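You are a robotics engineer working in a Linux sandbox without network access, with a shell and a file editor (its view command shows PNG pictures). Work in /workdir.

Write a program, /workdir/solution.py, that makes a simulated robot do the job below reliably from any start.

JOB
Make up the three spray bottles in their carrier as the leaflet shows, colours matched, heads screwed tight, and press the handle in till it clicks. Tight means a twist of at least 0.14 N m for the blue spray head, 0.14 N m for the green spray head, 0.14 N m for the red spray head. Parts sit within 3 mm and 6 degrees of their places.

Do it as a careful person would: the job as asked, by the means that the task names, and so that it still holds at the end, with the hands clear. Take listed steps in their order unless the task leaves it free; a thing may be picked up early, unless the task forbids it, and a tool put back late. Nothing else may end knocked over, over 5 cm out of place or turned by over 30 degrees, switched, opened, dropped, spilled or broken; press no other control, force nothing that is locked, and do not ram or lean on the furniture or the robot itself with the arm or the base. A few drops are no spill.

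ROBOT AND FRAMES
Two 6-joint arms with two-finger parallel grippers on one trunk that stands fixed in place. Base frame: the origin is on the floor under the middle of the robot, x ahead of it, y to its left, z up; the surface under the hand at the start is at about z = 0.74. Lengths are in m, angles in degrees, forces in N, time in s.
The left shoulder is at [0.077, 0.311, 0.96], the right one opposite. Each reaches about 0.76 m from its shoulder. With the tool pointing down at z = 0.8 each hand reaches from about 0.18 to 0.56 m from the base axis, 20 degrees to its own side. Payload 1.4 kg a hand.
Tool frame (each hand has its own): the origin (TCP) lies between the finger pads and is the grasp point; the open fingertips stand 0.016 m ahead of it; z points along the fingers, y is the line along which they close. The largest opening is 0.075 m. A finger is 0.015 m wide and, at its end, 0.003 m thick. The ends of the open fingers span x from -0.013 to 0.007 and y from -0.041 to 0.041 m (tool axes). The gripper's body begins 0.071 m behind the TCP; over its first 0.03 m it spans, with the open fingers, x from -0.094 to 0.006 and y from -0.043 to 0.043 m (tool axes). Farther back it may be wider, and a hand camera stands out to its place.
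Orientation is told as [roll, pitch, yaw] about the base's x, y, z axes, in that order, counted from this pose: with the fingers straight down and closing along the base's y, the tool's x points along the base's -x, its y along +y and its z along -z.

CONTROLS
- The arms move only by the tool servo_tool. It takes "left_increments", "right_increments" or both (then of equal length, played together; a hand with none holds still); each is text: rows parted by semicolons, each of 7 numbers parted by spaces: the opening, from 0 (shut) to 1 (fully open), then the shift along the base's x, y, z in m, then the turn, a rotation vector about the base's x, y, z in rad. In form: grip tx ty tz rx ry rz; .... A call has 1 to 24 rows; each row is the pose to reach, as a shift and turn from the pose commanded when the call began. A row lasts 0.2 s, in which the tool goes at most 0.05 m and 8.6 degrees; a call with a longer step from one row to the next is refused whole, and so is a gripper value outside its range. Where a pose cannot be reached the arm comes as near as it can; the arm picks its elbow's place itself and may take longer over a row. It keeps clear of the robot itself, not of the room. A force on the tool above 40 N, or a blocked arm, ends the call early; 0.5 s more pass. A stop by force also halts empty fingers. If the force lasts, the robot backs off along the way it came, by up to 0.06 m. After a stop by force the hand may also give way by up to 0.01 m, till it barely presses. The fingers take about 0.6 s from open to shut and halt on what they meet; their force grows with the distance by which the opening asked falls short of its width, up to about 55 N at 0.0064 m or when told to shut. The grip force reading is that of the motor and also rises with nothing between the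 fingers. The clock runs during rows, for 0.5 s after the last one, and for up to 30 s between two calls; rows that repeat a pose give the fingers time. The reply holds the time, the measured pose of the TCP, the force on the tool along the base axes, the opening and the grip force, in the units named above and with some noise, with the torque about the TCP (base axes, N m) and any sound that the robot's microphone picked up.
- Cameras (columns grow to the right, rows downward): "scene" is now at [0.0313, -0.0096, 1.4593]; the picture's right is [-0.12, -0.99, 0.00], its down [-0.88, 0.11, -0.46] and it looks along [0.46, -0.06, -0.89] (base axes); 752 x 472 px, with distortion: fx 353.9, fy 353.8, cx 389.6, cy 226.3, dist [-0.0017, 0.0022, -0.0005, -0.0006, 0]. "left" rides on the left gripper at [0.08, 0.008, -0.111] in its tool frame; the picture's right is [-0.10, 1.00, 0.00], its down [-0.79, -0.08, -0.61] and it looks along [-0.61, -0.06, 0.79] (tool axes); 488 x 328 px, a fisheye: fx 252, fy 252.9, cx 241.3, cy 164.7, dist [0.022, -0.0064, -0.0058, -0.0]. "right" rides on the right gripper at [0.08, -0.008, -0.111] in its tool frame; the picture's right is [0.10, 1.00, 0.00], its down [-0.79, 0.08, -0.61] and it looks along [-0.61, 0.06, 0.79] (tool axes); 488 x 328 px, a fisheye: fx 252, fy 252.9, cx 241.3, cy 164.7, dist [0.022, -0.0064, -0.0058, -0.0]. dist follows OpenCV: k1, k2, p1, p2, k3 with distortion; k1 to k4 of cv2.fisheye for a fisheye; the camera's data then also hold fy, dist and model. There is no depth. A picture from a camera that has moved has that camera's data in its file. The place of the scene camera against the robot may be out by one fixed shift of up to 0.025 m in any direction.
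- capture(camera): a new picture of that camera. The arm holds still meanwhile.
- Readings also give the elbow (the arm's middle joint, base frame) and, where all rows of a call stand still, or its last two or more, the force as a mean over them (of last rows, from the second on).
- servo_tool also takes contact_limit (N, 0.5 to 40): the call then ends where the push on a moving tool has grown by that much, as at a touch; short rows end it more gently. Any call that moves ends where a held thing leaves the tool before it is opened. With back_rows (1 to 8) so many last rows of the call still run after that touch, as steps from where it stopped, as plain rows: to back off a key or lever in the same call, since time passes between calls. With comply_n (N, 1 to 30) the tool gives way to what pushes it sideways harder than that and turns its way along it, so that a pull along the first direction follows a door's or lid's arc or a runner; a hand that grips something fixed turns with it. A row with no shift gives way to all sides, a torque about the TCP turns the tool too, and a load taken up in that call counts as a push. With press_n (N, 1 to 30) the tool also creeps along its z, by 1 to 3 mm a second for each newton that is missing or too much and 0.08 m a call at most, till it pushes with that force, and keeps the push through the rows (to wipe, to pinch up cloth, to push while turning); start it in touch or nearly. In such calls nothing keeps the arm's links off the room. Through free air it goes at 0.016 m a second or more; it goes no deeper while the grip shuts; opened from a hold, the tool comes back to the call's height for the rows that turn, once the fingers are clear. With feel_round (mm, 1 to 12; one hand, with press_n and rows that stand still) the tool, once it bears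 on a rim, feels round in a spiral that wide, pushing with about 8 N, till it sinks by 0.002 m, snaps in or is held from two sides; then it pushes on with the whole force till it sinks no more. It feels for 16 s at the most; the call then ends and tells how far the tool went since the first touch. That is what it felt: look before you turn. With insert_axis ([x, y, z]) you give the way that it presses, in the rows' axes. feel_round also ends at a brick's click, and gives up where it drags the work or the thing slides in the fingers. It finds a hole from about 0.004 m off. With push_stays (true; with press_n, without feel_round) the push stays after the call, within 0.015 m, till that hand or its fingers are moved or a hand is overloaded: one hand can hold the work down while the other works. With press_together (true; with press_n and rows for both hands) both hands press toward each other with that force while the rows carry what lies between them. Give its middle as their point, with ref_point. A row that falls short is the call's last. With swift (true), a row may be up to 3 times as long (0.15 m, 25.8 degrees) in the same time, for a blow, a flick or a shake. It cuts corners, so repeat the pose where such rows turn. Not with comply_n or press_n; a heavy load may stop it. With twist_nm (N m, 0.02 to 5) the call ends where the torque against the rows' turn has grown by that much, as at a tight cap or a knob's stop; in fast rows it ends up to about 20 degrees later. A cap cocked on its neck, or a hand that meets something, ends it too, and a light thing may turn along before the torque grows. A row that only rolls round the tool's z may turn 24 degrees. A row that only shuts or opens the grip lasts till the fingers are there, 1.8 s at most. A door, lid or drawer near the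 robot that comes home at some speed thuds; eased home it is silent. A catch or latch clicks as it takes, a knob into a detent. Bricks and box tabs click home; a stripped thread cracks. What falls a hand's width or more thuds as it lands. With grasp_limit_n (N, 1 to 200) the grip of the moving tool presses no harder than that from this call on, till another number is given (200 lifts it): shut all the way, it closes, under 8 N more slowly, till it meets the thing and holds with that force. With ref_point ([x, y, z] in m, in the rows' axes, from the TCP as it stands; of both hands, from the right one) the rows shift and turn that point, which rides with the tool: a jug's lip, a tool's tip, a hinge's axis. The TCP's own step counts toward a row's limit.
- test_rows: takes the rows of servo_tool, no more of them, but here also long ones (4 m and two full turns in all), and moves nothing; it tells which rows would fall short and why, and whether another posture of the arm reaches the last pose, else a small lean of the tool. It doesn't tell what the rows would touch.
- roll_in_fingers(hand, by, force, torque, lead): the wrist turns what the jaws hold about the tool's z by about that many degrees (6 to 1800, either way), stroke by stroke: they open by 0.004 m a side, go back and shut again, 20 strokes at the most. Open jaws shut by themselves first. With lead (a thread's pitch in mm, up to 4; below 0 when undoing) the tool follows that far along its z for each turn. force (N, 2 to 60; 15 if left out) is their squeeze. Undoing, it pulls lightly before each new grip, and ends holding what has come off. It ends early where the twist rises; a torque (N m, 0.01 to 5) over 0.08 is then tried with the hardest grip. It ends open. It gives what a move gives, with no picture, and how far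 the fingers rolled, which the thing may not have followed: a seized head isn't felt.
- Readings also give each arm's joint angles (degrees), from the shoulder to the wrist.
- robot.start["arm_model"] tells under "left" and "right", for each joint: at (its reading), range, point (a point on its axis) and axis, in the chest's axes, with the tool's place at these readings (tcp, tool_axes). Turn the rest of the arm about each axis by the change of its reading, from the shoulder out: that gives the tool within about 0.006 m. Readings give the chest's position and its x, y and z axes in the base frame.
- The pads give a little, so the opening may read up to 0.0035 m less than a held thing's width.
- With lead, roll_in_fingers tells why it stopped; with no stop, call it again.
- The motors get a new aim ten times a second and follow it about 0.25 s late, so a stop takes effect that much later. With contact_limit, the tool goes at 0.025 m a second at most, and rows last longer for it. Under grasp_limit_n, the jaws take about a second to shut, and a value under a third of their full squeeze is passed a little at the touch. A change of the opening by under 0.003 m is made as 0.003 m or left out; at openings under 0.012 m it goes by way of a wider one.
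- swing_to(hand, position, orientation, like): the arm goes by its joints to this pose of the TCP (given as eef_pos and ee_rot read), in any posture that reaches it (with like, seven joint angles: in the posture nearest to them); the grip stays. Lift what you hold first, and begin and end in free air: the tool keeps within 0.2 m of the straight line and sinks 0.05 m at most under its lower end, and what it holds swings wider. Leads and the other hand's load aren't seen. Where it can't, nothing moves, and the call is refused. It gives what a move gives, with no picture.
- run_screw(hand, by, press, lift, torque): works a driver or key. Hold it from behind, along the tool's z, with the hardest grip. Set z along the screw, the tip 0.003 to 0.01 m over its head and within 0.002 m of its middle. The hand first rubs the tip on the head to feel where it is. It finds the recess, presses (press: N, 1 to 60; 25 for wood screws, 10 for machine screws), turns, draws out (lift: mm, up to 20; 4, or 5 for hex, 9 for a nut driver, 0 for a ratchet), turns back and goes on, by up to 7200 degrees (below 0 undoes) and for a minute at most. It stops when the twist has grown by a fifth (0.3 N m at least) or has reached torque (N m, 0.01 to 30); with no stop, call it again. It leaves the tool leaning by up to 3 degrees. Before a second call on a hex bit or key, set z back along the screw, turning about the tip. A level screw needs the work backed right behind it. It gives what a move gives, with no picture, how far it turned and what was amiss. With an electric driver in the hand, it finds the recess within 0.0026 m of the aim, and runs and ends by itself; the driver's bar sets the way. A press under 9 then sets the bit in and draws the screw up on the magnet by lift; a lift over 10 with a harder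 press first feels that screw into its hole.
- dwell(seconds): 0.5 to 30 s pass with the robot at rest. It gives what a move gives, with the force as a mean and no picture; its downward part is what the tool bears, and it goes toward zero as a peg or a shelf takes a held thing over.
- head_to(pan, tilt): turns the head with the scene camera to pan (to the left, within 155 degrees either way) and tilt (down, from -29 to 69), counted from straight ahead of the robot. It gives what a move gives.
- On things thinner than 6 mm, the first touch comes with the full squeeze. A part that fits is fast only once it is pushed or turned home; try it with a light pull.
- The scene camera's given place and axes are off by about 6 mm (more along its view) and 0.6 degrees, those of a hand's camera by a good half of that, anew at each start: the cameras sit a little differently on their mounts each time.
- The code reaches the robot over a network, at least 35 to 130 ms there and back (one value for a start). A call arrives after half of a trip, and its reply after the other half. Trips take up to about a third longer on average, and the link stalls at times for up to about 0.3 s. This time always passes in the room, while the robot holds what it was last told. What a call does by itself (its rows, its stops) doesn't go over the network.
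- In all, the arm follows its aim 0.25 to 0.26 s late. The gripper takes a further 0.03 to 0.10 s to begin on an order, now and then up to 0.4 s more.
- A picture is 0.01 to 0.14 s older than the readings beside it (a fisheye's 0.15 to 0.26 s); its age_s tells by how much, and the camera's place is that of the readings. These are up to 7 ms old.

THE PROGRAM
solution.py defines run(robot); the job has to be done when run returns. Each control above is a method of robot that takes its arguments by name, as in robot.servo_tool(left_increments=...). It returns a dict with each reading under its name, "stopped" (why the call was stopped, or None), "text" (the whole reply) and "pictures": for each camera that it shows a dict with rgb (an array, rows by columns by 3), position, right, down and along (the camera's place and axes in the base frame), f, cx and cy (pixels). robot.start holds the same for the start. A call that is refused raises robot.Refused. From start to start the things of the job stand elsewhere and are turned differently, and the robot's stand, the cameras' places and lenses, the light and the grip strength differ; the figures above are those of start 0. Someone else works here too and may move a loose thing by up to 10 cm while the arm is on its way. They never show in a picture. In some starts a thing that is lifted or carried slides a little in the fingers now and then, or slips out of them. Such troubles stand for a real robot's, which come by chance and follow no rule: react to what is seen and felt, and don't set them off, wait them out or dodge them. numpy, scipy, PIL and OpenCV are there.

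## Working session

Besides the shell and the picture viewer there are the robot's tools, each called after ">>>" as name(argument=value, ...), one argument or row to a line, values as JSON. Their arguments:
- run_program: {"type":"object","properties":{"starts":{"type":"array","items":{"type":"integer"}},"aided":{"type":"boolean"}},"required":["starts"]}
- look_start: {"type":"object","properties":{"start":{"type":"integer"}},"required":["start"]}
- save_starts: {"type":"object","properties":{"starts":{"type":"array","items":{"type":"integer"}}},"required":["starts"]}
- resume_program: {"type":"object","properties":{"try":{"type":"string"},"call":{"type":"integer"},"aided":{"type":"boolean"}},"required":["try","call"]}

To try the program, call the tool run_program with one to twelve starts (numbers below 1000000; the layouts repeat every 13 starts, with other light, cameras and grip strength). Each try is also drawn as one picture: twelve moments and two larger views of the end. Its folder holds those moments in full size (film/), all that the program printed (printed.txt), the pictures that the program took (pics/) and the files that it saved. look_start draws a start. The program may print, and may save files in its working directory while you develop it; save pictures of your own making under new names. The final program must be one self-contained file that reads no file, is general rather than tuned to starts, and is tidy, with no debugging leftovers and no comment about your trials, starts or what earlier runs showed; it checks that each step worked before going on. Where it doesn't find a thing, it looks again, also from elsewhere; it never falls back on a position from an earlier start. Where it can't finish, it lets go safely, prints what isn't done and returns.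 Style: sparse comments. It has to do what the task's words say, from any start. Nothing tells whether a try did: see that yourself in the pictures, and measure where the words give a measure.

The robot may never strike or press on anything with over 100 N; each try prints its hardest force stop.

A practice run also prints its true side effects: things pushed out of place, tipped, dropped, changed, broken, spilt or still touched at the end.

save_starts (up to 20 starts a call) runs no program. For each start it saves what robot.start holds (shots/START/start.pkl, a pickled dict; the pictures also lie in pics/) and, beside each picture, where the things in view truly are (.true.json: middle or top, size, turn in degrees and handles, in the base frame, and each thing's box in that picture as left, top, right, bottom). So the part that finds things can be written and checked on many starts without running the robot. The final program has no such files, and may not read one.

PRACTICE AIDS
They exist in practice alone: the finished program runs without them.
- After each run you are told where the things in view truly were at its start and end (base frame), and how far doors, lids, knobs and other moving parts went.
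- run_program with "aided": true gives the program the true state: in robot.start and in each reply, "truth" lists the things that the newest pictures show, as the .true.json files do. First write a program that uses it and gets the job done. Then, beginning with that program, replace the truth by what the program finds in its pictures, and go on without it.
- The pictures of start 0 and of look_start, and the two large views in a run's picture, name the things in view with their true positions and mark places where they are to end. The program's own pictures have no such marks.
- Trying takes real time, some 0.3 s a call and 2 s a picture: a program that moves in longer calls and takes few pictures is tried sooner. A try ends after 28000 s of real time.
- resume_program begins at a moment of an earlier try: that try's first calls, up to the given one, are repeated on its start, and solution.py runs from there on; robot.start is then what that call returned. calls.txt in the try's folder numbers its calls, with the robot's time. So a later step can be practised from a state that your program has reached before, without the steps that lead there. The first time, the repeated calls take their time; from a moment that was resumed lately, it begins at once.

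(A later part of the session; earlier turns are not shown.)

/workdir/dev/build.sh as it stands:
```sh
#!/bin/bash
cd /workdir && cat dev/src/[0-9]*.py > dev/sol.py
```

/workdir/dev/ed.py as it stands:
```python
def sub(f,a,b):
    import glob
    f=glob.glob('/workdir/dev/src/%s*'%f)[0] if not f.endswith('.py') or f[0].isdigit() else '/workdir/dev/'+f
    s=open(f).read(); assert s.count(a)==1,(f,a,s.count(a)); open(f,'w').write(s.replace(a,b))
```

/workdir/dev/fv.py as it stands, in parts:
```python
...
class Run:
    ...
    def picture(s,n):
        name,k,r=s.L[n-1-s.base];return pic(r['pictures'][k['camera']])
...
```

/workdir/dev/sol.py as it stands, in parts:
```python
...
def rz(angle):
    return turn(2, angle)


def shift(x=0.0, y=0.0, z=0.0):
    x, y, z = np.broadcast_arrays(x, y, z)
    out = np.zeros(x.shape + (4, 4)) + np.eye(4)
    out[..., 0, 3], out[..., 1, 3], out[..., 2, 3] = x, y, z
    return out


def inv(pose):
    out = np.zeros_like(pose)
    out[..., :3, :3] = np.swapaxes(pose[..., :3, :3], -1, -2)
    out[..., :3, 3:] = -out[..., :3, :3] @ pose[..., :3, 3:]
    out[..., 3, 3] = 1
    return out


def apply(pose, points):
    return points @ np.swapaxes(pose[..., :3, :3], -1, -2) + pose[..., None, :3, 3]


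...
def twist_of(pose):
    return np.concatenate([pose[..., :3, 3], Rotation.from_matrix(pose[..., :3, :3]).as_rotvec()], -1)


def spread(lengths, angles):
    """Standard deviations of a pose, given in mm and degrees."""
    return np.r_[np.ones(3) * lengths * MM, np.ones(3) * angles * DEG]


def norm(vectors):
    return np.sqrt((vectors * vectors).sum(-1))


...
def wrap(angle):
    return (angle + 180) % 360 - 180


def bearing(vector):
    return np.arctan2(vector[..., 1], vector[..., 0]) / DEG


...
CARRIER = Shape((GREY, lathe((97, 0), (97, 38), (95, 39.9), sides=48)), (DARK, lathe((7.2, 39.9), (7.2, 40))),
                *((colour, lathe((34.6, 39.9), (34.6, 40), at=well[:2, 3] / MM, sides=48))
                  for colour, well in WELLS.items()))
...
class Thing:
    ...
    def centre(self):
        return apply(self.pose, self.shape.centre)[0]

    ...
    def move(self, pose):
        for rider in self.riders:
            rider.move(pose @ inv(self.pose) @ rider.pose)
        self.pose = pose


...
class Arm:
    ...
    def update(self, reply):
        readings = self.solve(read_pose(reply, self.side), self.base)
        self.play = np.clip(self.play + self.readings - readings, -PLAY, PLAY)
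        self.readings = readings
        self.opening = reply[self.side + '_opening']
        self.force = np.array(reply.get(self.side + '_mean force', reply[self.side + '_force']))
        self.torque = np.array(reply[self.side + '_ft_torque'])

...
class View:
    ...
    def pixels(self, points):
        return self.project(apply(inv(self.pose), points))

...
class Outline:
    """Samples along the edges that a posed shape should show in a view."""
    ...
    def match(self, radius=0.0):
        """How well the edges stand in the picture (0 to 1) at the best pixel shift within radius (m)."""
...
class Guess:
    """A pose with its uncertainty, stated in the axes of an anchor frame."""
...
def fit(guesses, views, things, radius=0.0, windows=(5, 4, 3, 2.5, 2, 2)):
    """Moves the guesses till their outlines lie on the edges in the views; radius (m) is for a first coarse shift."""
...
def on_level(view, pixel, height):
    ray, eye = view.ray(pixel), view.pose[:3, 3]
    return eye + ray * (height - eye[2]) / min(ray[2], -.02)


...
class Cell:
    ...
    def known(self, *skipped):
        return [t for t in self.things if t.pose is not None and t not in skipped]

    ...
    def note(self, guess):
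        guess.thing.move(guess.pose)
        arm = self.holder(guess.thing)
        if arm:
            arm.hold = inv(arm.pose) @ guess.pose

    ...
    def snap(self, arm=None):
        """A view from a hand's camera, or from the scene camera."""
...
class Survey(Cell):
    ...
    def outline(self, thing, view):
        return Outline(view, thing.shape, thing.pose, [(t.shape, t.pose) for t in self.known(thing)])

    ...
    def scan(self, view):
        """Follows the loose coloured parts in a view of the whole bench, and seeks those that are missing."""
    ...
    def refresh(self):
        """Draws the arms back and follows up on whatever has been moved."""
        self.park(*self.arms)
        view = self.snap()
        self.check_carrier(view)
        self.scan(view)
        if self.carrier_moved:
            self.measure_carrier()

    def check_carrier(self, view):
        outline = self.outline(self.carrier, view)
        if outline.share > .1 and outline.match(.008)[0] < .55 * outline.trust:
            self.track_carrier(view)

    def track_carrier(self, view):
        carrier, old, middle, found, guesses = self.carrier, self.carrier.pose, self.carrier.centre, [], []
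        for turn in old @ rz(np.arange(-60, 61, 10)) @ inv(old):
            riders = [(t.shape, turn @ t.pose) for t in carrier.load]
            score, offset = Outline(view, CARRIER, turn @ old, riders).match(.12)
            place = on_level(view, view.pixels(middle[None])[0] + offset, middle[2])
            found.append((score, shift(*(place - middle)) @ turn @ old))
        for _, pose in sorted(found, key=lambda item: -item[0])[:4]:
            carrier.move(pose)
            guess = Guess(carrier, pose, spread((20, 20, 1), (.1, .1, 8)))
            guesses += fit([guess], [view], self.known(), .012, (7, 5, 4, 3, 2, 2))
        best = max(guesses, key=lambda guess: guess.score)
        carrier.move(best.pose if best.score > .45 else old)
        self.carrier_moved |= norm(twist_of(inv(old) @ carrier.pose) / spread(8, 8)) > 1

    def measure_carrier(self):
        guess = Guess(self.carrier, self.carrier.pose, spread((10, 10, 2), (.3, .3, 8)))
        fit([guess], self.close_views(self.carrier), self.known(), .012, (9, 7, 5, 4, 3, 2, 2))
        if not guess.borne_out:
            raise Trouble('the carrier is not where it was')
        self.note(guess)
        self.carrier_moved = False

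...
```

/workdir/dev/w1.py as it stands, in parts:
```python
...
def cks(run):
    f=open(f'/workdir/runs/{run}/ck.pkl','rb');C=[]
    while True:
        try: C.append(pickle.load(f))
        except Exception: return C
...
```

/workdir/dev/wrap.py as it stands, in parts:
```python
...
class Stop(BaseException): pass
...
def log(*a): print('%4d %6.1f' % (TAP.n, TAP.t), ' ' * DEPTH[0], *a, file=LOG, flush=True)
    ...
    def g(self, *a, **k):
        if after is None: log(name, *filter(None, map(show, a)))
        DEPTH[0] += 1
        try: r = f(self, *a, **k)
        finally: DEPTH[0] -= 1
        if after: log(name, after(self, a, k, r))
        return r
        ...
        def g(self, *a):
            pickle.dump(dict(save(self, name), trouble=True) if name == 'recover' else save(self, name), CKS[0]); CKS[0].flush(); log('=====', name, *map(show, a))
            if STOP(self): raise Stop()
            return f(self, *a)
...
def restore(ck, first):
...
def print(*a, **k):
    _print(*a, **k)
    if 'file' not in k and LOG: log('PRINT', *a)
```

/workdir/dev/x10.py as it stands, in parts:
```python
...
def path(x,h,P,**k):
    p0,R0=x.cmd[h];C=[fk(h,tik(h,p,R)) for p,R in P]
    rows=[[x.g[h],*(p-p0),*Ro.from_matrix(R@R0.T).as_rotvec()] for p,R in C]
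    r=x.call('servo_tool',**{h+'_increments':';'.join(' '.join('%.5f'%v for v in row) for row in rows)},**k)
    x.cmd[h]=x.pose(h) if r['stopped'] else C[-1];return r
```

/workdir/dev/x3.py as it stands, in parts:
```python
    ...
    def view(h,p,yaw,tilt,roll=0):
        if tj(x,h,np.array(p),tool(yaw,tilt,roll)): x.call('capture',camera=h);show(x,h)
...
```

```bash
cd /workdir/dev; grep -n "^def \|^class \|^[A-Z_, ]* = " src/40_vision.py; sed -n '/^class Outline/,/^def fit/p' src/40_vision.py; sed -n '/^def detect_rod/,/^def right_way/p' src/40_vision.py | head -90
```

```text
5:LIGHT, YELLOW = 3, 4
6:CHANNELS = np.array([[1, -.5, -.5], [-.5, 1, -.5], [-.5, -.5, 1], [.3, .4, .3], [.7, .3, -1]], np.float32)
7:HAND_VIEW_NOISE, OTHER_VIEW_NOISE, SCENE_VIEW_NOISE = spread(.5, .12), spread(1.8, .25), spread(2.5, .3)
10:def contrast(inside, outside):
21:CONTRAST = np.array([[contrast(a, b) for b in range(8)] for a in range(8)])
24:class View:
91:def first_hits(eye, rays, scene):
105:class Outline:
174:class Guess:
193:def lever(outline, frame):
198:def fit(guesses, views, things, radius=0.0, windows=(5, 4, 3, 2.5, 2, 2)):
246:def covered(view, things):
257:def blobs(view, colour, known=()):
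268:def on_level(view, pixel, height):
273:YAWS = rz(np.arange(0, 360, 15))
275:RESTS = {'ring': ([np.eye(4)], spread((20, 20, 3), (9, 9, 1))),
280:PATCHES = {'ring': (.0055, .02), 'bottle': (.048, .036), 'head': (.036, .036)}
282:RODS = {'tube': (.112, True, box((0,), (0,), (118, 123, 128, 134)) * MM),
286:def patches(thing, view, others, allowed):
296:def detect(thing, view, things, allowed):
315:def detect_leaning(thing, views, things, allowed):
345:def streak_gauge(views, place, light, things):
375:def detect_rod(thing, views, things, place):
405:def polish(thing, poses, views, things):
419:def right_way_round(guess, views, things):
438:def detect_carrier(carrier, view, things):
461:def detect_bench(view, carrier):
474:def calibrate(sightings, carrier_pose):
class Outline:
    """Samples along the edges that a posed shape should show in a view."""

    def __init__(self, view, shape, pose, others, camera=None):
        camera = view.pose if camera is None else camera
        eye = camera[:3, 3]
        sight = shape.points - (eye - pose[:3, 3]) @ pose[:3, :3]
        on = np.flatnonzero((shape.face_a * sight).sum(1) * (shape.face_b * sight).sum(1) < 0)
        out = np.cross(shape.along[on], unit(sight[on]))
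        length = norm(out)
        out = unit(out) * np.sign((out * (shape.face_a[on] + shape.face_b[on])).sum(1))[:, None] @ pose[:3, :3].T
        points, shade = apply(pose, shape.points[on]), shape.edge_shades[on]
        depth = norm(points - eye)
        rays = points + out * .0008 - eye
        reach, behind = first_hits(eye, rays, [(shape, pose)])
        own = np.flatnonzero(((reach - 1) * depth > -.002) & (behind != shade))
        points, out, shade, depth, length = points[own], out[own], shade[own], depth[own], length[own]
        other_reach, other = first_hits(eye, rays[own], others)
        behind = np.where(other_reach < reach[own], other, behind[own])
        to_camera = inv(camera)
        pixels = view.project(apply(to_camera, points))
        step = (view.project(apply(to_camera, points + out * MM)) - pixels) / MM
        scale = norm(step) + 1e-9
        weight = np.minimum(length * scale / 2, 1.5) * np.where(shade == WHITE, .5, 1)
        leeway = np.where((other <= BLUE) | (other == WHITE), .0025, .008)
        seen = view.shows(pixels, depth) & ((1 - other_reach) * depth < leeway) & (behind != shade)
        self.total = weight.sum() + 1e-9
        self.points, self.out, self.pixels, self.scale = points[seen], out[seen], pixels[seen], scale[seen]
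        self.normal, self.weight = step[seen] / self.scale[:, None], weight[seen]
        self.channel, self.sign = CONTRAST[shade[seen], behind[seen]].T
        self.view, self.share = view, self.weight.sum() / self.total
        self.trust = self.share / (.25 + .75 * self.share)

    def match(self, radius=0.0):
        """How well the edges stand in the picture (0 to 1) at the best pixel shift within radius (m)."""
        if len(self.weight) < 6:
            return 0.0, np.zeros(2)
        view, scale = self.view, np.median(self.scale)
        pitch = max(1.0, radius * scale / 11)
        span = np.arange(-int(radius * scale / pitch), int(radius * scale / pitch) + 1) * pitch
        shifts = np.stack(np.meshgrid(span, span), -1).reshape(-1, 2).round()
        shifts = shifts[norm(shifts) <= radius * scale + 1]
        some = slice(None, None, 1 + len(self.weight) // 90 if radius else 1)
        gap = self.normal[some] * max(1.5, .0015 * scale, pitch * .8)
        offsets = (shifts @ [1, view.width]).astype(int)[:, None] + self.channel[some] * view.width * view.height
        sides = (((self.pixels[some] + side * gap).round() @ [1, view.width]).astype(int) for side in (-1, 1))
        inner, outer = (view.soft.take(side + offsets, mode='clip') for side in sides)
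        step = np.where(self.sign[some] == 0, 2 * abs(inner - outer), self.sign[some] * (inner - outer))
        scores = np.clip(step / 100, -.5, 1) @ self.weight[some] / self.weight[some].sum()
        best = np.argmax(scores - .02 * norm(shifts) / (radius * scale + 1))
        return scores[best] * self.trust, shifts[best]

    def search(self, window, offset):
        """Distance (px) along each normal to the edge in the picture, and how clear that edge is (0 to 1)."""
        span = np.arange(-window - 1, window + 1.01, .5)
        where = ((self.pixels + offset)[:, None] + self.normal[:, None] * span[:, None]).astype(np.float32)
        colours = cv2.remap(self.view.rgb, where, None, cv2.INTER_LINEAR, borderMode=cv2.BORDER_REPLICATE)
        profile = (colours @ CHANNELS[self.channel][:, :, None])[..., 0]
        drop = profile[:, :-2] - profile[:, 2:]
        drop = np.where(self.sign[:, None] == 0, abs(drop), drop * self.sign[:, None]) / self.view.level
        rows = np.arange(len(drop))
        peak = 1 + (drop[:, 1:-1] * (1 - .5 * (span[2:-2] / window) ** 2)).argmax(1)
        height = drop[rows, peak]
        around = np.clip(peak[:, None] + np.arange(-3, 4), 0, drop.shape[1] - 1)
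        mass = np.maximum(drop[rows[:, None], around] - .5 * height[:, None], 0) + 1e-9
        distance = (span[1:-1][around] * mass).sum(1) / mass.sum(1)
        return distance + self.normal @ offset, np.clip((height - .012) / .06, 0, 1)


class Guess:
    """A pose with its uncertainty, stated in the axes of an anchor frame."""

    def __init__(self, thing, pose, sigma, anchor=None):
        self.thing, self.start, self.sigma = thing, pose, sigma
        self.anchor = shift(*pose[:3, 3]) if anchor is None else anchor
        self.pose, self.covariance = pose, np.diag(sigma ** 2)
        self.score = self.agreement = self.support = 0.0

    @property
    def borne_out(self):
        """Whether what shows of the thing, be it little, stands in the pictures."""
        return self.agreement > .3 and self.support > 12

    @property
    def evidence(self):
        return (self.score - .2) * self.support ** .5


def lever(outline, frame):
    out = outline.out @ frame[:3, :3]
    return np.c_[out, np.cross(apply(inv(frame), outline.points), out)] * outline.scale[:, None]


def fit(guesses, views, things, radius=0.0, windows=(5, 4, 3, 2.5, 2, 2)):
def detect_rod(thing, views, things, place):
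    """Rough poses, best first, of a tube or the handle that rests anyhow within 0.2 m of a place."""
    length, light, dark_end = RODS[thing.kind]
    solid = split_floors([t for t in things if t is not thing])[1]
    small, top = [t for t in solid if t.shape.radius < .3], .12 if len(views) > 1 else .02
    stem, end = (streak_gauge(views, place, shade, small) for shade in (light, False))
    seeds = np.r_[place[:2], BOARD_TOP] + RANDOM.uniform([-.2, -.2, -.01], [.2, .2, top], (500000, 3))
    seeds = seeds[cheapest(-stem(seeds), 12000)]
    seeds = seeds[clearance(as_balls(seeds[:, None]), solid, .004) > .002][:3000]
    a, b = seeds[RANDOM.integers(len(seeds), size=(2, 150000))]
    pairs = np.flatnonzero((abs(norm(b - a) / length - .6) < .35) & (abs(unit(b - a)[:, 2]) < .9))[:25000]
    middles, ways = (a + b)[pairs] / 2, unit(b - a)[pairs]
    along = np.linspace(.03, .97, 14)[:, None] * length
    scores, found = stem(middles[:, None] + ways[:, None] * (along - length / 2)).mean(1), []
    offset, roll = grid(np.arange(-1.1, .1, .04) * length, range(0, 1 if light else 180, 12))
    bones = np.r_[along * [0, 0, 1], dark_end]
    for _ in range(10 if len(pairs) else 0):
        middle, way = middles[scores.argmax()], ways[scores.argmax()]
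        scores[(norm(np.cross(middles - middle, way)) < .01) & (abs(ways @ way) > .98)] = 0
        for axis in (way, -way):
            poses = shift(*middle) @ rz(bearing(axis)) @ ry(math.acos(axis[2]) / DEG) @ shift(z=offset) @ rz(roll)
            points = apply(poses, bones)
            total = stem(points[:, :len(along)]).mean(1) + .5 * end(points[:, len(along):]).mean(1)
            total -= .3 * stem(apply(poses, box((0,), (0,), (-.02, -.01)))).mean(1)
            total[abs(points[..., 2].min(1) - BOARD_TOP - .01) > .05] = 0
            total[clearance(as_balls(points), solid, .004) < -.004] = 0
            found.append((total.max(), poses[total.argmax()]))
    return [pose for score, pose in sorted(found, key=lambda item: -item[0])[:10] if score > .1]


def polish(thing, poses, views, things):
    """Fits rough poses of a part, and then poses scattered round the best ones. Returns the guesses, best first."""
    guesses, middle = [], shift(*thing.shape.centre)
    for _ in range(4):
        for pose in poses:
            guess = Guess(thing, pose, spread(15, 10), pose @ middle)
            guesses += fit([guess], views, things, .012, (10, 7, 5, 4, 3, 2, 2))
        guesses.sort(key=lambda guess: -guess.evidence)
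        nudges = [middle @ pose_of(RANDOM.normal(size=6) * spread((4, 4, 12), (6, 6, 25))) @ inv(middle)
                  for _ in range(12)]
        poses = [guess.pose @ nudge for guess, nudge in zip(guesses[:3] * 4, nudges)]
    return guesses


def right_way_round(guess, views, things):
```

```bash
cd /workdir/dev; cat st.py dv.py | head -70; sed -n '/^def save/,/^def run/p' wrap.py; sed -n '/^def run/,$p' wrap.py; cat ../runs/0[345]*/printed.txt | grep -o "the [a-z 0-9]* \(has moved\|is not where it was\)" | sed 's/\(red\|green\|blue\) //; s/ [0-9]//' | sort | uniq -c
```

```text
from fv import *
import re
from why import why, desc
W=open('/workdir/dev/wrap.py').read();exec(W[W.index('def restore('):W.index('def halt(')])
def state(run,n):
    R=Run(run);f=open(f'/workdir/runs/{run}/ck.pkl','rb');ck=None
    while True:
        try: c=pickle.load(f)
        except Exception: break
        if c['n']<=n and ('trouble' not in c or c['n']==n): ck=c
    j=restore(ck,pickle.load(open('/workdir/shots/0/start.pkl','rb')));by={t.name:t for t in j.things}
    if ck['n']==n: return j,by,R
    for name,k,r in R.L[ck['n']-R.base:n-R.base]:
        if 't' in r:
            for a in j.arms: a.update(r)
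    F=[x for x in R.F if x['n']<=n];last=F[-1]
    for k,p in last['things'].items():
        if k in by: by[k].pose=p
    for name in {g[0] for x in F if x['n']==last['n'] for g in x['guesses']}:
        by[name].pose=max((g for x in F if x['n']==last['n'] for g in x['guesses'] if g[0]==name),key=lambda g:g[5])[2]
    return j,by,R
import sys,time,pickle,json;sys.path.insert(0,'/workdir/dev')
from sol import *
from util import montage,shots
np.set_printoptions(precision=3,suppress=True,linewidth=170)
def tpose(t):
    n=t['name'];c=np.array(t['centre']);h=t['size'][2]/2
    if 'carrier' in n: return shift(*c)@rz(t['yaw'])@shift(z=-.02)
    if t['tilt']<2 and 'head' in n: return shift(*c)@rz(t['yaw']+180)@shift(-.009,0,-h)
    if t['tilt']<2: return shift(*c)@rz(t['yaw'])@shift(z=-h)
    return None
def draw(view,items,others=(),zoom=2,crop=None,edges=False):
    im=cv2.resize(view.rgb,None,fx=zoom,fy=zoom,interpolation=cv2.INTER_CUBIC);P=[]
    for shape,pose in items:
        o=Outline(view,shape,pose,[x for x in list(items)+list(others) if x[1] is not pose]);P+=list(o.pixels)
        for p,c in zip(o.pixels,o.channel): cv2.circle(im,tuple(((p+.5)*zoom*8-4).astype(int).tolist()),8,[(0,255,255),(255,0,255),(255,255,0),(255,128,0),(0,0,255)][c],-1,cv2.LINE_AA,3)
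    if crop and len(P):
        c=((np.min(P,0)+np.max(P,0))/2*zoom).astype(int);im=cv2.getRectSubPix(im,(crop,crop),tuple(map(float,c)))
    return im
def calls(run):
    f=open(f'/workdir/runs/{run}/calls.pkl','rb');st=pickle.load(f);L=[]
    while True:
        try: L.append(pickle.load(f))
        except Exception: return st,L
def pic(p): return {**p,'rgb':cv2.imdecode(p['rgb'],1)}
def odd(r): return {k:v for k,v in r.items() if v and not k.startswith(('left_','right_','chest','head pan')) and k not in('t','truth','pictures') and 'allow' not in k}
def rows(k): return [(h,np.array([[float(x) for x in r.split()] for r in k[h+'_increments'].split(';')])) for h in('left','right') if h+'_increments' in k][0]
def save(job, k):
    name = lambda t: t and t.name
    return dict(step=k, n=TAP.n, t=TAP.t, key=TAP.state['left_eef_pos'] + TAP.state['right_eef_pos'], bench=job.bench, scene=job.scene_error, heard=job.heard, failed=[(t.name, p, a.side, g) for t, p, a, g in job.failed],
                arms=[{**{a: getattr(arm, a) for a in 'errors given_mount command opening jaws hold grasp lag way play refused readings force torque'.split()}, 'held': name(arm.held)} for arm in job.arms],
                things={t.name: (t.pose, name(t.seat), [r.name for r in t.riders]) for t in job.things}, extra={t.name: (t.turned, t.stalls, t.tight) for t in job.things}, lost={t.name: (list(t.lost), t.refuted, list(t.rested)) for t in job.things}, added={k: [getattr(g, a)[BASE[k]:] for a in GA] for k, g in GRASPS.items()})
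def restore(ck, first):
    class R: start = first
    job = Job(R); by = {t.name: t for t in job.things}
    job.bench, job.scene_error, job.heard = ck['bench'], ck['scene'], ck['heard']
    for arm, d in zip(job.arms, ck['arms']): arm.__dict__.update(d); arm.held = by.get(d['held'])
    for k, vs in ck.get('added', {}).items():
        n0 = (GRASPS[k].cost < IMPROVISED_COST).sum()
        for a, v in zip('poses closed width opening cost firm'.split(), vs): setattr(GRASPS[k], a, np.concatenate([getattr(GRASPS[k], a)[:n0], v]))
    for n, p in ck.get('last', {}).items(): by[n].lost = [] if p is None else [shift(*p - by[n].shape.centre)]
    for n, p in ck.get('lost', {}).items(): by[n].lost, by[n].refuted, by[n].rested = p
    if 'feeder' in ck['things']: del ck['things']['feeder']; ck['extra'].pop('feeder'); job.feeder.pose = job.bench @ FEEDER_PLACE
    by['cloth'].pose = job.bench
    for n, (pose, seat, riders) in ck['things'].items():
        t = by[n]; t.pose, t.seat, t.riders = pose, by.get(seat), [by[r] for r in riders]
        if t.kind == 'tube' and seat: t.seat.shape = bottle_shape(t.seat.colour, True)
    job.failed = [(by[t], p, job.arms[a == 'right'], g) for t, p, a, g in ck.get('failed', [])]
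    for n, e in ck.get('extra', {}).items(): by[n].turned, by[n].stalls, by[n].tight = e
    return job
def halt(self):
    import sys
    if not isinstance(sys.exc_info()[1], Stop): FREE(self)
FREE = Job.free_hands; Job.free_hands = halt
def run(robot):
def run(robot):
    global TAP, JOB, LOG, FITS
    TAP = Tap(robot); LOG = open('log.txt', 'w'); FITS = open('fits.pkl', 'wb'); instrument(); t0 = time.time(); first = 0
    res = robot.start.get('t', 1) != 0
    cks = CKS[0] = open('ck.pkl', 'wb')
    try:
        if res:
            ck = min((pickle.load(open(f, 'rb')) for f in glob.glob('/workdir/dev/resume/*.pkl')), key=lambda c: abs(c['t'] - robot.start.get('t', c['t'])) + 1e3 * norm(np.array(c['key']) - (robot.start['left_eef_pos'] + robot.start['right_eef_pos']))); log('resume', ck['n'], ck['t'], robot.start.get('t')); job = restore(ck, pickle.load(open('/workdir/shots/0/start.pkl', 'rb'))); job.robot = TAP; TAP.n = ck['n']; TAP.t = ck['t']
            TAP.state = dict(left_eef_pos=ck['key'][:3], right_eef_pos=ck['key'][3:])
            if 'experiment' in globals(): experiment(job)
            else:
                if 'trouble' in ck: job.recover()
                todo = job.stages; done = lambda t: t.func.__name__ == 'fit_tube' and any(x.seat is t.args[0] for x in job.tubes) or t.func.__name__ == 'complete' and t.args[0].seat and t.args[0].kind in ('bottle', 'ring')
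                job.stages = lambda: ([t for t in ts if not done(t)] for ts in todo())
                job.make_up(); job.free_hands(); print('undone', job.undone())
        elif 'experiment' in globals():
            job = Job(TAP); job.prepare(); experiment(job)
        else: plain_run(TAP)
    except Stop: print('STOP')
    except Exception: print(traceback.format_exc()[-900:])
    print(TAP.n, 'calls, t %.0f, real %.0f, cpu %.0f' % (TAP.t, time.time() - t0, time.process_time()))
_print = print
def print(*a, **k):
    _print(*a, **k)
    if 'file' not in k and LOG: log('PRINT', *a)
     13 the bottle has moved
      3 the bottle is not where it was
      4 the dip tube has moved
     92 the dip tube is not where it was
     27 the handle is not where it was
     17 the head has moved
      7 the head is not where it was
      5 the ring has moved
```

```bash
cd /workdir/dev; grep -c "dip tube . has moved\|handle is not where\|dip tube . is not where" ../runs/0[345]*/printed.txt | grep -v ":0"; grep -l "dip tube . has moved" ../runs/*/printed.txt
cat > e_.py <<'E'
from ed import sub
sub('70', """        self.check_carrier(view)
        self.scan(view)
        if self.carrier_moved:
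            self.measure_carrier()
""", """        self.check_carrier(view)
        self.check_stands(view)
        self.scan(view)
        if self.carrier_moved:
            self.measure_carrier()
""")
sub('70', """    def track_carrier(self, view):
        carrier, old, middle, found, guesses = self.carrier, self.carrier.pose, self.carrier.centre, [], []
        for turn in old @ rz(np.arange(-60, 61, 10)) @ inv(old):
            riders = [(t.shape, turn @ t.pose) for t in carrier.load]
            score, offset = Outline(view, CARRIER, turn @ old, riders).match(.12)
            place = on_level(view, view.pixels(middle[None])[0] + offset, middle[2])
            found.append((score, shift(*(place - middle)) @ turn @ old))
        for _, pose in sorted(found, key=lambda item: -item[0])[:4]:
            carrier.move(pose)
            guess = Guess(carrier, pose, spread((20, 20, 1), (.1, .1, 8)))
            guesses += fit([guess], [view], self.known(), .012, (7, 5, 4, 3, 2, 2))
        best = max(guesses, key=lambda guess: guess.score)
        carrier.move(best.pose if best.score > .45 else old)
        self.carrier_moved |= norm(twist_of(inv(old) @ carrier.pose) / spread(8, 8)) > 1
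""", """    def pushed_to(self, thing, view):
        \"\"\"The best guess at the carrier or a stand that may have been pushed along the board.\"\"\"
        old, middle, found, guesses = thing.pose, thing.centre, [], []
        for turn in shift(*middle) @ rz(np.arange(-60, 61, 10)) @ shift(*-middle):
            riders = [(t.shape, turn @ t.pose) for t in thing.load]
            score, offset = Outline(view, thing.shape, turn @ old, riders).match(.12)
            place = on_level(view, view.pixels(middle[None])[0] + offset, middle[2])
            found.append((score, shift(*(place - middle)) @ turn @ old))
        for _, pose in sorted(found, key=lambda item: -item[0])[:4]:
            thing.move(pose)
            guess = Guess(thing, pose, spread((20, 20, 1), (.1, .1, 8)), shift(*thing.centre[:2], pose[2, 3]))
            guesses += fit([guess], [view], self.known(), .012, (7, 5, 4, 3, 2, 2))
        thing.move(old)
        return max(guesses, key=lambda guess: guess.score)

    def track_carrier(self, view):
        guess = self.pushed_to(self.carrier, view)
        if guess.score > .45:
            self.carrier_moved |= norm(twist_of(inv(self.carrier.pose) @ guess.pose) / spread(8, 8)) > 1
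            self.note(guess)

    def check_stands(self, view):
        pass
""")
E
python e_.py; ./build.sh
cat > s1.py <<'E'
from w1 import *
import glob,os,sys
from multiprocessing import Pool
def one(run):
    R=Run(run);out=[]
    C=[c for c in cks(run) if c['step']=='advance']
    logs=open(f'/workdir/runs/{run}/log.txt').read().splitlines()
    ns=[int(l.split()[0]) for l in logs if l.split()[2:3]==['locate']]
    if '139' not in run: ns=ns[::2]
    for n in ns:
        name,k,r=R.L[n-1]
        if name!='capture' or k['camera']!='scene': continue
        j=restore([c for c in C if c['n']<=n][-1],st0)
        for name,k,r in R.L[max(0,n-8):n]:
            if 't' in r:
                for a in j.arms: a.update(r)
        j.call=lambda *a,**k:{'pictures':{'scene':R.picture(n)}}
        v=j.snap()
        for s in j.stands:
            o=j.outline(s,v);m=o.match(.008)[0];g=j.pushed_to(s,v)
            d=apply(g.pose,s.shape.centre)[0]-s.centre
            out.append((run,n,s.name,o.share,m,o.trust,g.score,g.support,norm(d)*1e3,wrap(bearing(g.pose[:3,0])-bearing(s.pose[:3,0]))))
    return out
if __name__=='__main__':
    runs=[os.path.basename(d) for p in sys.argv[1:] for d in sorted(glob.glob(f'/workdir/runs/{p}*'))]
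    with Pool(4) as p: O=sum(p.map(one,runs,1),[])
    pickle.dump(O,open('/tmp/s1.pkl','wb'))
    for nm in('tube stand','handle stand'):
        A=np.array([o[3:] for o in O if o[2]==nm and '139' not in o[0]])
        print(nm,len(A),'cols share match trust score support dist turn');print(np.percentile(A,[0,1,5,50,95,99,100],axis=0).round(2))
    for o in O:
        if '139' in o[0] and o[2]=='tube stand' or o[8]>12: print(o[:3],np.round(o[3:],2))
E
nproc; time python s1.py 053 051
```

```text
../runs/037_start28/printed.txt:2
../runs/037_start29/printed.txt:36
../runs/037_start30/printed.txt:1
../runs/037_start31/printed.txt:38
../runs/037_start33/printed.txt:10
../runs/041_start33/printed.txt:15
../runs/042_start45/printed.txt:6
../runs/052_start107/printed.txt:5
../runs/053_start139/printed.txt:10
../runs/037_start29/printed.txt
../runs/037_start31/printed.txt
2
tube stand 165 cols share match trust score support dist turn
[[  0.6    0.57   0.86   0.36  28.72   0.29 -63.52]
 [  0.66   0.59   0.89   0.42  28.82   0.6   -8.13]
 [  0.81   0.62   0.94   0.55  35.05   1.77  -1.13]
 [  0.96   0.69   0.99   0.67  47.61   5.22  -0.13]
 [  1.     0.75   1.     0.75  58.15  32.72   5.31]
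 [  1.     0.77   1.     0.78  58.93  40.76   6.61]
 [  1.     0.78   1.     0.78  59.03 107.79  55.22]]
handle stand 165 cols share match trust score support dist turn
[[  0.82   0.45   0.95   0.33  21.42   0.95  -7.85]
 [  0.82   0.46   0.95   0.38  27.33   1.    -7.66]
 [  0.83   0.54   0.95   0.52  27.82   1.32  -5.54]
 [  0.95   0.69   0.99   0.66  34.9    5.03  -0.86]
 [  0.97   0.83   0.99   0.82  43.35  19.89   2.79]
 [  0.97   0.84   0.99   0.84  43.84  70.03   4.98]
 [  0.97   0.86   0.99   0.84  44.36 113.44  29.91]]
('053_start101', 68, 'tube stand') [ 0.71  0.64  0.91  0.44 36.52 23.23  3.45]
('053_start101', 125, 'tube stand') [ 0.93  0.65  0.98  0.7  35.27 29.24 -0.67]
('053_start101', 192, 'tube stand') [ 0.96  0.7   0.99  0.68 36.3  28.86  0.  ]
('053_start105', 66, 'tube stand') [ 0.93  0.65  0.98  0.47 49.37 31.12 -3.87]
('053_start106', 132, 'tube stand') [  0.95   0.76   0.99   0.36  28.77  49.31 -15.69]
('053_start109', 68, 'tube stand') [ 0.83  0.61  0.95  0.43 47.02 20.31  6.26]
('053_start109', 133, 'tube stand') [ 0.96  0.63  0.99  0.57 44.66 29.4  -0.23]
('053_start109', 201, 'tube stand') [ 0.96  0.62  0.99  0.57 43.38 29.48 -0.71]
('053_start109', 266, 'tube stand') [ 0.96  0.61  0.99  0.57 44.06 29.6  -0.42]
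('053_start114', 69, 'handle stand') [ 0.87  0.6   0.96  0.5  42.84 16.08 -1.46]
('053_start114', 125, 'tube stand') [ 0.95  0.6   0.99  0.67 45.27 32.37 -0.08]
('053_start114', 125, 'handle stand') [ 0.87  0.6   0.96  0.51 42.92 12.17  0.91]
('053_start114', 198, 'handle stand') [ 0.87  0.6   0.96  0.53 42.34 12.73 -3.19]
('053_start114', 271, 'handle stand') [ 0.87  0.59  0.96  0.52 42.28 13.02 -3.49]
('053_start114', 360, 'handle stand') [ 0.87  0.59  0.96  0.49 42.83 16.1  -0.98]
('053_start114', 532, 'handle stand') [ 0.9   0.52  0.97  0.54 42.83 14.14  1.07]
('053_start121', 127, 'tube stand') [ 0.96  0.7   0.99  0.66 49.04 35.95 -0.35]
('053_start121', 127, 'handle stand') [ 0.82  0.7   0.95  0.38 27.8  69.84 -6.98]
('053_start121', 194, 'tube stand') [ 0.96  0.69  0.99  0.66 49.03 35.84 -0.28]
('053_start121', 194, 'handle stand') [ 0.82  0.69  0.95  0.39 27.8  69.89 -6.79]
('053_start121', 263, 'tube stand') [ 0.96  0.68  0.99  0.66 49.03 35.85 -0.24]
('053_start121', 263, 'handle stand') [ 0.82  0.69  0.95  0.33 27.87 70.29 -5.79]
('053_start121', 333, 'handle stand') [  0.82   0.7    0.95   0.38  21.42 113.44  29.91]
('053_start139', 66, 'tube stand') [ 0.95  0.63  0.99  0.58 58.21  2.3   0.39]
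('053_start139', 96, 'tube stand') [ 0.96  0.67  0.99  0.6  58.2   2.26  0.76]
('053_start139', 127, 'tube stand') [ 0.96  0.64  0.99  0.58 57.49  2.55  0.35]
('053_start139', 160, 'tube stand') [ 0.95  0.62  0.99  0.58 58.17  1.31  0.49]
('053_start139', 196, 'tube stand') [ 0.96  0.65  0.99  0.59 58.22  2.46  0.52]
('053_start139', 229, 'tube stand') [ 0.96  0.65  0.99  0.59 58.2   2.22  0.4 ]
('053_start139', 260, 'tube stand') [ 0.96  0.64  0.99  0.58 58.2   2.12  0.88]
('053_start139', 303, 'tube stand') [ 0.98  0.65  0.99  0.57 58.94  2.6   0.16]
('053_start139', 343, 'tube stand') [ 0.99  0.65  1.    0.59 59.64  1.74  0.03]
('053_start139', 359, 'tube stand') [ 1.    0.65  1.    0.59 60.4   1.67  0.09]
('053_start139', 367, 'tube stand') [ 1.    0.18  1.    0.58 59.69 33.02  8.45]
('053_start139', 412, 'tube stand') [  1.     0.17   1.     0.58  53.89 112.06   0.45]
('053_start139', 422, 'tube stand') [  1.     0.16   1.     0.57  53.86 111.93   0.95]
('053_start139', 443, 'tube stand') [  1.     0.17   1.     0.57  53.85 112.28   0.77]
('053_start139', 460, 'tube stand') [  1.     0.15   1.     0.58  53.88 112.27   0.6 ]
('053_start139', 516, 'tube stand') [  1.     0.04   1.     0.7   55.36 144.7   -3.91]
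('053_start139', 535, 'tube stand') [  1.     0.04   1.     0.72  55.51 143.61  -5.34]
('053_start139', 589, 'tube stand') [  1.     0.03   1.     0.68  55.54 144.39  -6.8 ]
('053_start139', 641, 'tube stand') [  1.     0.02   1.     0.63  56.13 134.66  -9.96]
('053_start139', 650, 'tube stand') [  1.     0.02   1.     0.62  55.71 135.49 -10.45]
('053_start139', 663, 'tube stand') [  1.     0.01   1.     0.68  55.5  144.47  -6.29]
('053_start139', 677, 'tube stand') [  1.     0.02   1.     0.69  55.56 144.64  -7.07]
('053_start139', 690, 'tube stand') [  1.     0.     1.     0.57  55.81 135.18 -11.96]
('053_start139', 696, 'tube stand') [  1.     0.03   1.     0.61  55.68 136.27 -10.77]
('053_start139', 710, 'tube stand') [  1.     0.02   1.     0.65  56.03 135.45  -9.07]
('053_start139', 716, 'tube stand') [  1.     0.02   1.     0.7   55.56 145.    -7.08]
('053_start139', 725, 'tube stand') [  1.     0.01   1.     0.69  55.54 144.73  -6.69]
('051_start78', 67, 'handle stand') [ 0.96  0.75  0.99  0.65 31.06 19.97 -7.85]
('051_start78', 128, 'tube stand') [ 0.77  0.7   0.93  0.58 31.27 33.09 -0.37]
('051_start78', 128, 'handle stand') [ 0.96  0.74  0.99  0.62 31.13 21.15 -2.55]
('051_start78', 187, 'tube stand') [ 0.94  0.66  0.98  0.63 34.29 32.76 -0.17]
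('051_start78', 187, 'handle stand') [ 0.96  0.75  0.99  0.66 30.6  20.9  -4.55]
('051_start78', 269, 'tube stand') [ 0.95  0.67  0.99  0.63 34.29 32.78 -0.13]
('051_start78', 269, 'handle stand') [ 0.96  0.75  0.99  0.63 31.07 19.88 -7.77]
('051_start78', 333, 'handle stand') [ 0.96  0.75  0.99  0.65 31.07 19.89 -7.6 ]
('051_start78', 509, 'handle stand') [ 0.96  0.75  0.99  0.65 31.07 19.76 -7.53]
('051_start78', 750, 'handle stand') [ 0.96  0.75  0.99  0.64 31.06 20.15 -7.58]
('051_start80', 126, 'tube stand') [ 0.95  0.7   0.99  0.57 38.54 34.12 -0.95]
('051_start85', 67, 'handle stand') [ 0.96  0.63  0.99  0.64 37.05 13.3  -0.18]
('051_start85', 144, 'handle stand') [ 0.96  0.63  0.99  0.66 37.01 13.82  0.44]
('051_start85', 211, 'handle stand') [ 0.96  0.64  0.99  0.66 37.03 13.56 -0.08]
('051_start85', 276, 'handle stand') [ 0.96  0.64  0.99  0.66 37.05 13.13  0.39]
('051_start85', 358, 'handle stand') [ 0.96  0.65  0.99  0.65 37.04 13.4  -0.45]
('051_start85', 533, 'handle stand') [ 0.96  0.69  0.99  0.69 37.03 13.68 -0.13]
('051_start85', 775, 'handle stand') [ 0.96  0.69  0.99  0.7  37.03 13.84 -0.4 ]
('051_start86', 66, 'tube stand') [ 0.6   0.75  0.86  0.41 34.22 28.32 55.22]
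('051_start86', 255, 'tube stand') [ 0.96  0.74  0.99  0.74 46.3  12.12  0.11]
('051_start86', 529, 'tube stand') [ 1.    0.78  1.    0.78 48.09 12.06 -0.15]
('051_start88', 66, 'handle stand') [ 0.86  0.46  0.96  0.66 32.29 14.36  5.7 ]
('051_start88', 121, 'tube stand') [ 0.95  0.62  0.99  0.59 45.9  12.52  5.33]
('051_start88', 121, 'handle stand') [ 0.86  0.45  0.96  0.66 31.75 14.29  4.32]
('051_start88', 186, 'tube stand') [ 0.95  0.64  0.99  0.61 45.92 12.07  5.66]
('051_start88', 186, 'handle stand') [ 0.86  0.46  0.96  0.68 31.75 14.36  4.57]
('051_start88', 232, 'handle stand') [ 0.86  0.47  0.96  0.65 31.74 14.65  3.84]
('051_start88', 270, 'handle stand') [ 0.86  0.47  0.96  0.68 31.74 14.63  4.27]
('051_start88', 354, 'handle stand') [ 0.86  0.46  0.96  0.67 31.76 14.43  4.27]
('051_start88', 424, 'handle stand') [ 0.86  0.46  0.96  0.67 31.73 14.95  3.82]
('051_start88', 700, 'handle stand') [ 0.93  0.65  0.98  0.73 34.42 13.7   1.76]
('051_start89', 66, 'tube stand') [  0.77   0.68   0.93   0.49  28.72 107.79 -63.52]
('051_start95', 66, 'tube stand') [ 0.9   0.68  0.97  0.65 40.74 32.57  0.09]
real	1m13.527s
user	2m18.323s
sys	0m3.284s
```

```bash
cd /workdir/dev; grep -l "resume/" *.py *.sh; ls resume | head; cat rs.py 2>/dev/null; grep -n "^def clearance" -A22 src/*.py | cut -d- -f3-; grep -n "^def as_balls\|^def lean" -A3 src/*.py | cut -d- -f3-; sed -n '/^def fit/,/^def covered/p' src/40_vision.py
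```

```text
rs.py
wrap.py
import sys,pickle,json
run,n=sys.argv[1],int(sys.argv[2]);f=open(f'/workdir/runs/{run}/ck.pkl','rb');ck=None
while True:
    try: c=pickle.load(f)
    except Exception: break
    if c['n']<=n and (ck is None or c['n']>ck['n']): ck=c
pickle.dump(ck,open(f'/workdir/dev/resume/{run}_{ck["n"]}.pkl','wb'));print(run,'call',ck['n'],'t',ck['t'],ck['step'])
src/50_planning.py:5:def clearance(balls, things, cap=.03):
    """The least gap between each set of balls and the things, up to cap."""
    flat = balls.reshape(-1, 4)
    x, y, z, radius = np.ascontiguousarray(flat.T)
    gap, reach = np.full(len(flat), cap), radius + cap
    for thing in things:
        corners = apply(thing.pose, thing.shape.corners)
        low, high = corners.min(0), corners.max(0)
        near = np.flatnonzero((z - reach < high[2]) & (y + reach > low[1]) & (y - reach < high[1])
                              & (x + reach > low[0]) & (x - reach < high[0]))
        for part in np.split(near, range(8000, len(near), 8000)) if len(near) else ():
            distance = thing.shape.distance(apply(inv(thing.pose), flat[part, :3]))
            gap[part] = np.minimum(gap[part], distance - radius[part])
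    return gap.reshape(balls.shape[:-1]).min(-1)


def separation(balls, others):
    """The least gap between each set of balls and one other set."""
    flat = balls.reshape((-1,) + balls.shape[-2:])
    gaps = [(cdist(one[:, :3], others[:, :3]) - one[:, 3:] - others[:, 3]).min() for one in flat]
    return np.array(gaps).reshape(balls.shape[:-2])


src/10_geometry.py:121:def lean(pose):
    return math.acos(np.clip(pose[2, 2], -1, 1)) / DEG



src/50_planning.py:32:def as_balls(points):
    return np.concatenate([points, np.full_like(points[..., :1], MM)], -1)


def fit(guesses, views, things, radius=0.0, windows=(5, 4, 3, 2.5, 2, 2)):
    """Moves the guesses till their outlines lie on the edges in the views; radius (m) is for a first coarse shift."""
    fixed = [(t.shape, t.pose) for t in things if t.pose is not None and all(t is not g.thing for g in guesses)]
    sigma = np.concatenate([g.sigma for g in guesses] + [np.r_[view.noise, .25] for view in views])
    state = np.zeros(len(sigma))

    def outlines():
        for i, j in product(range(len(guesses)), range(len(views))):
            first = 6 * len(guesses) + 7 * j
            camera = views[j].pose @ pose_of(state[first:first + 6])
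            others = fixed + [(g.thing.shape, g.pose) for g in guesses if g is not guesses[i]]
            outline = Outline(views[j], guesses[i].thing.shape, guesses[i].pose, others, camera)
            if len(outline.weight) > 5:
                yield guesses[i], outline, camera, np.r_[6 * i:6 * i + 6, first:first + 7]

    normal = np.diag(sigma ** -2.0)
    for count, window in enumerate(windows):
        blocks = []
        for guess, outline, camera, index in outlines():
            offset = outline.match(radius)[1] if radius and not count else np.zeros(2)
            distance, clear = outline.search(window, offset)
            frame = guess.pose @ inv(guess.start) @ guess.anchor
            jacobian = np.c_[lever(outline, frame), -lever(outline, camera), np.ones(len(clear))]
            blocks.append((index, jacobian, distance - state[index[-1]], clear * outline.weight, offset.any()))
        step = np.zeros(len(sigma))
        for rounds, tolerance in enumerate((window, window / 2.5, window / 4)):
            normal, gradient = np.diag(sigma ** -2.0), -state / sigma ** 2
            for index, jacobian, distance, weight, shifted in blocks:
                miss = (distance - jacobian @ step[index]) * (rounds > 0 or not shifted)
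                weighted = jacobian.T * (weight / (1 + (miss / tolerance) ** 2) ** 2 / (.35 * window) ** 2)
                normal[np.ix_(index, index)] += weighted @ jacobian
                gradient[index] += weighted @ distance
            step = np.linalg.solve(normal, gradient)
        state += step
        for i, guess in enumerate(guesses):
            guess.pose = guess.anchor @ pose_of(state[6 * i:6 * i + 6]) @ inv(guess.anchor) @ guess.start
    covariance = np.linalg.inv(normal)
    for i, guess in enumerate(guesses):
        guess.covariance = covariance[6 * i:6 * i + 6, 6 * i:6 * i + 6]
        guess.score = guess.agreement = guess.support = 0.0
    for guess, outline, _, _ in outlines():
        score, weight = outline.match()[0], outline.weight.sum()
        guess.support += weight
        guess.score += (score - guess.score) * weight / guess.support
        guess.agreement += (score / outline.trust - guess.agreement) * weight / guess.support
    return guesses


def covered(view, things):
```

```bash
cd /workdir/dev; sed -n '/^def find_route/,/^def viewpoints/p' src/50_planning.py; grep -n "def distance" -A14 src/20_shapes.py
```

```text
def find_route(arm, goal, gap_at, margin):
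    """Joint waypoints from where the arm is to goal; gap_at rates joint values."""
    ends = np.array([arm.q, goal])
    end_tools, end_gaps = arm.tool(ends), gap_at(ends)

    def free(path):
        tools = arm.tool(path)[:, None]
        away = norm(tools[..., :3, 3] - end_tools[:, :3, 3]) + .05 * norm(tools[..., :3, 0] - end_tools[:, :3, 0])
        return gap_at(path) >= np.minimum(margin, (np.minimum(end_gaps - .0015, end_gaps * .7) + .15 * away).min(1))

    def passable(a, b):
        length = travel(a, b)
        first = np.arange(.35, min(5, length), .35) / length
        shares = np.r_[first, np.linspace(0, 1, 3 + int(length / 1.3))[1:-1], 1 - first]
        return free(a + shares[:, None] * (b - a)).all()

    if passable(*ends):
        return ends
    tools, shares = arm.tool(np.linspace(*ends, 5)), RANDOM.random((300, 1))
    lifted = [arm.solve(shift(z=up) @ tools @ shift(z=-back)) for up, back in product((0, .04, .09, .15), (0, .04, .1))]
    scattered = ends[0] + shares * (goal - ends[0]) + RANDOM.normal(size=(300, 6)) * [15, 20, 20, 25, 20, 25]
    beside = ends[np.arange(60) % 2] + RANDOM.normal(size=(60, 6)) * [4, 6, 6, 10, 8, 8]
    aloft = arm.tool(ends[0] + np.clip(shares + .25 * RANDOM.normal(size=(300, 6)), 0, 1) * (goal - ends[0]))
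    aloft[:, :3, 3] = np.c_[1 - shares, shares] @ end_tools[:, :3, 3]
    aloft[:, :3, 3] += RANDOM.uniform([-.05, -.05, 0], [.05, .05, .2], (300, 3))
    drawn_back = np.linspace(*ends, 3) * [1, 0, 0, 0, 1, 1] + PARK * [0, 1, 1, 1, 0, 0]
    nodes = ends
    for group in (np.vstack(lifted[1:]), drawn_back, beside, scattered, arm.solve(aloft)):
        group = group[arm.freedom(group) > 1]
        nodes = np.vstack([nodes, group[free(group)][:50]]) if len(group) else nodes
    lengths = (travel(nodes[:, None], nodes) + 10) ** 1.3
    lengths[0, 1] = lengths[1, 0] = np.inf
    checked = set()
    for _ in range(400):
        previous = dijkstra(lengths, indices=1, return_predecessors=True)[1]
        if previous[0] < 0:
            break
        chain = [0]
        while chain[-1] != 1:
            chain.append(previous[chain[-1]])
        for a, b in zip(chain, chain[1:]):
            if (a, b) not in checked and not passable(nodes[a], nodes[b]):
                lengths[a, b] = lengths[b, a] = np.inf
                break
            checked.add((a, b))
        else:
            for i in range(len(chain) - 2, 0, -1):
                if passable(nodes[chain[i - 1]], nodes[chain[i + 1]]):
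                    del chain[i]
            return nodes[chain]
    return None


def rate(arm, tools, opening, things):
    """Cost of tool paths (path, waypoint, 4, 4); infinite where out of reach or in collision."""
    good, q = np.arange(len(tools)), np.zeros(tools.shape[:2] + (6,))
    freedom, gap = np.full(len(tools), 99.0), np.full(len(tools), .02)
    for step in range(tools.shape[1]):
        q[good, step] = arm.solve(tools[good, step])
        freedom[good] = np.minimum(freedom[good], arm.freedom(q[good, step]))
        good = good[freedom[good] > 2.5]
    good = good[(abs(np.diff(q[good], axis=1)) < 60).all((1, 2))]
    opening = np.broadcast_to(opening, len(tools))
    floors, others = split_floors(things)
    for step in range(tools.shape[1]):
        for part in np.split(good, range(500, len(good), 500)) if len(good) else ():
            balls = arm.balls(q[part, step], opening[part])
            gap[part] = np.min([gap[part], clearance(balls, others, .02), 4 * clearance(balls, floors, .005)], 0)
        good = good[gap[good] > .001]
    cost = np.full(len(tools), np.inf)
    cost[good] = 4 * np.exp(-gap[good] / .004) + 1.5 * np.exp(-freedom[good] / 8)
    return cost


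def viewpoints(arm, target, distances):
62:    def distance(self, points):
63-        """A lower bound of the signed distance."""
64-        heights = self.planes[:, :3] @ points.T.astype(np.float32) + self.planes[:, 3:]
65-        distance = np.maximum.reduceat(heights, self.starts).min(0)
66-        return np.maximum(distance, -self.bore.distance(points)) if self.bore else distance
67-
68-    def cast(self, eye, rays):
69-        """For each ray, the multiple of it at which it meets the shape, and the shade there."""
70-        slope = self.planes[:, :3] @ rays.T.astype(np.float32)
71-        slope[slope == 0] = 1e-12
72-        cross = -(self.planes[:, :3] @ eye.astype(np.float32) + self.planes[:, 3])[:, None] / slope
73-        enter = np.maximum.reduceat(np.where(slope < 0, cross, -np.inf), self.starts)
74-        leave = np.minimum.reduceat(np.where(slope > 0, cross, np.inf), self.starts)
75-        enter[(enter > leave) | (leave < 0)] = np.inf
76-        return enter.min(0), self.shades[enter.argmin(0)]
```

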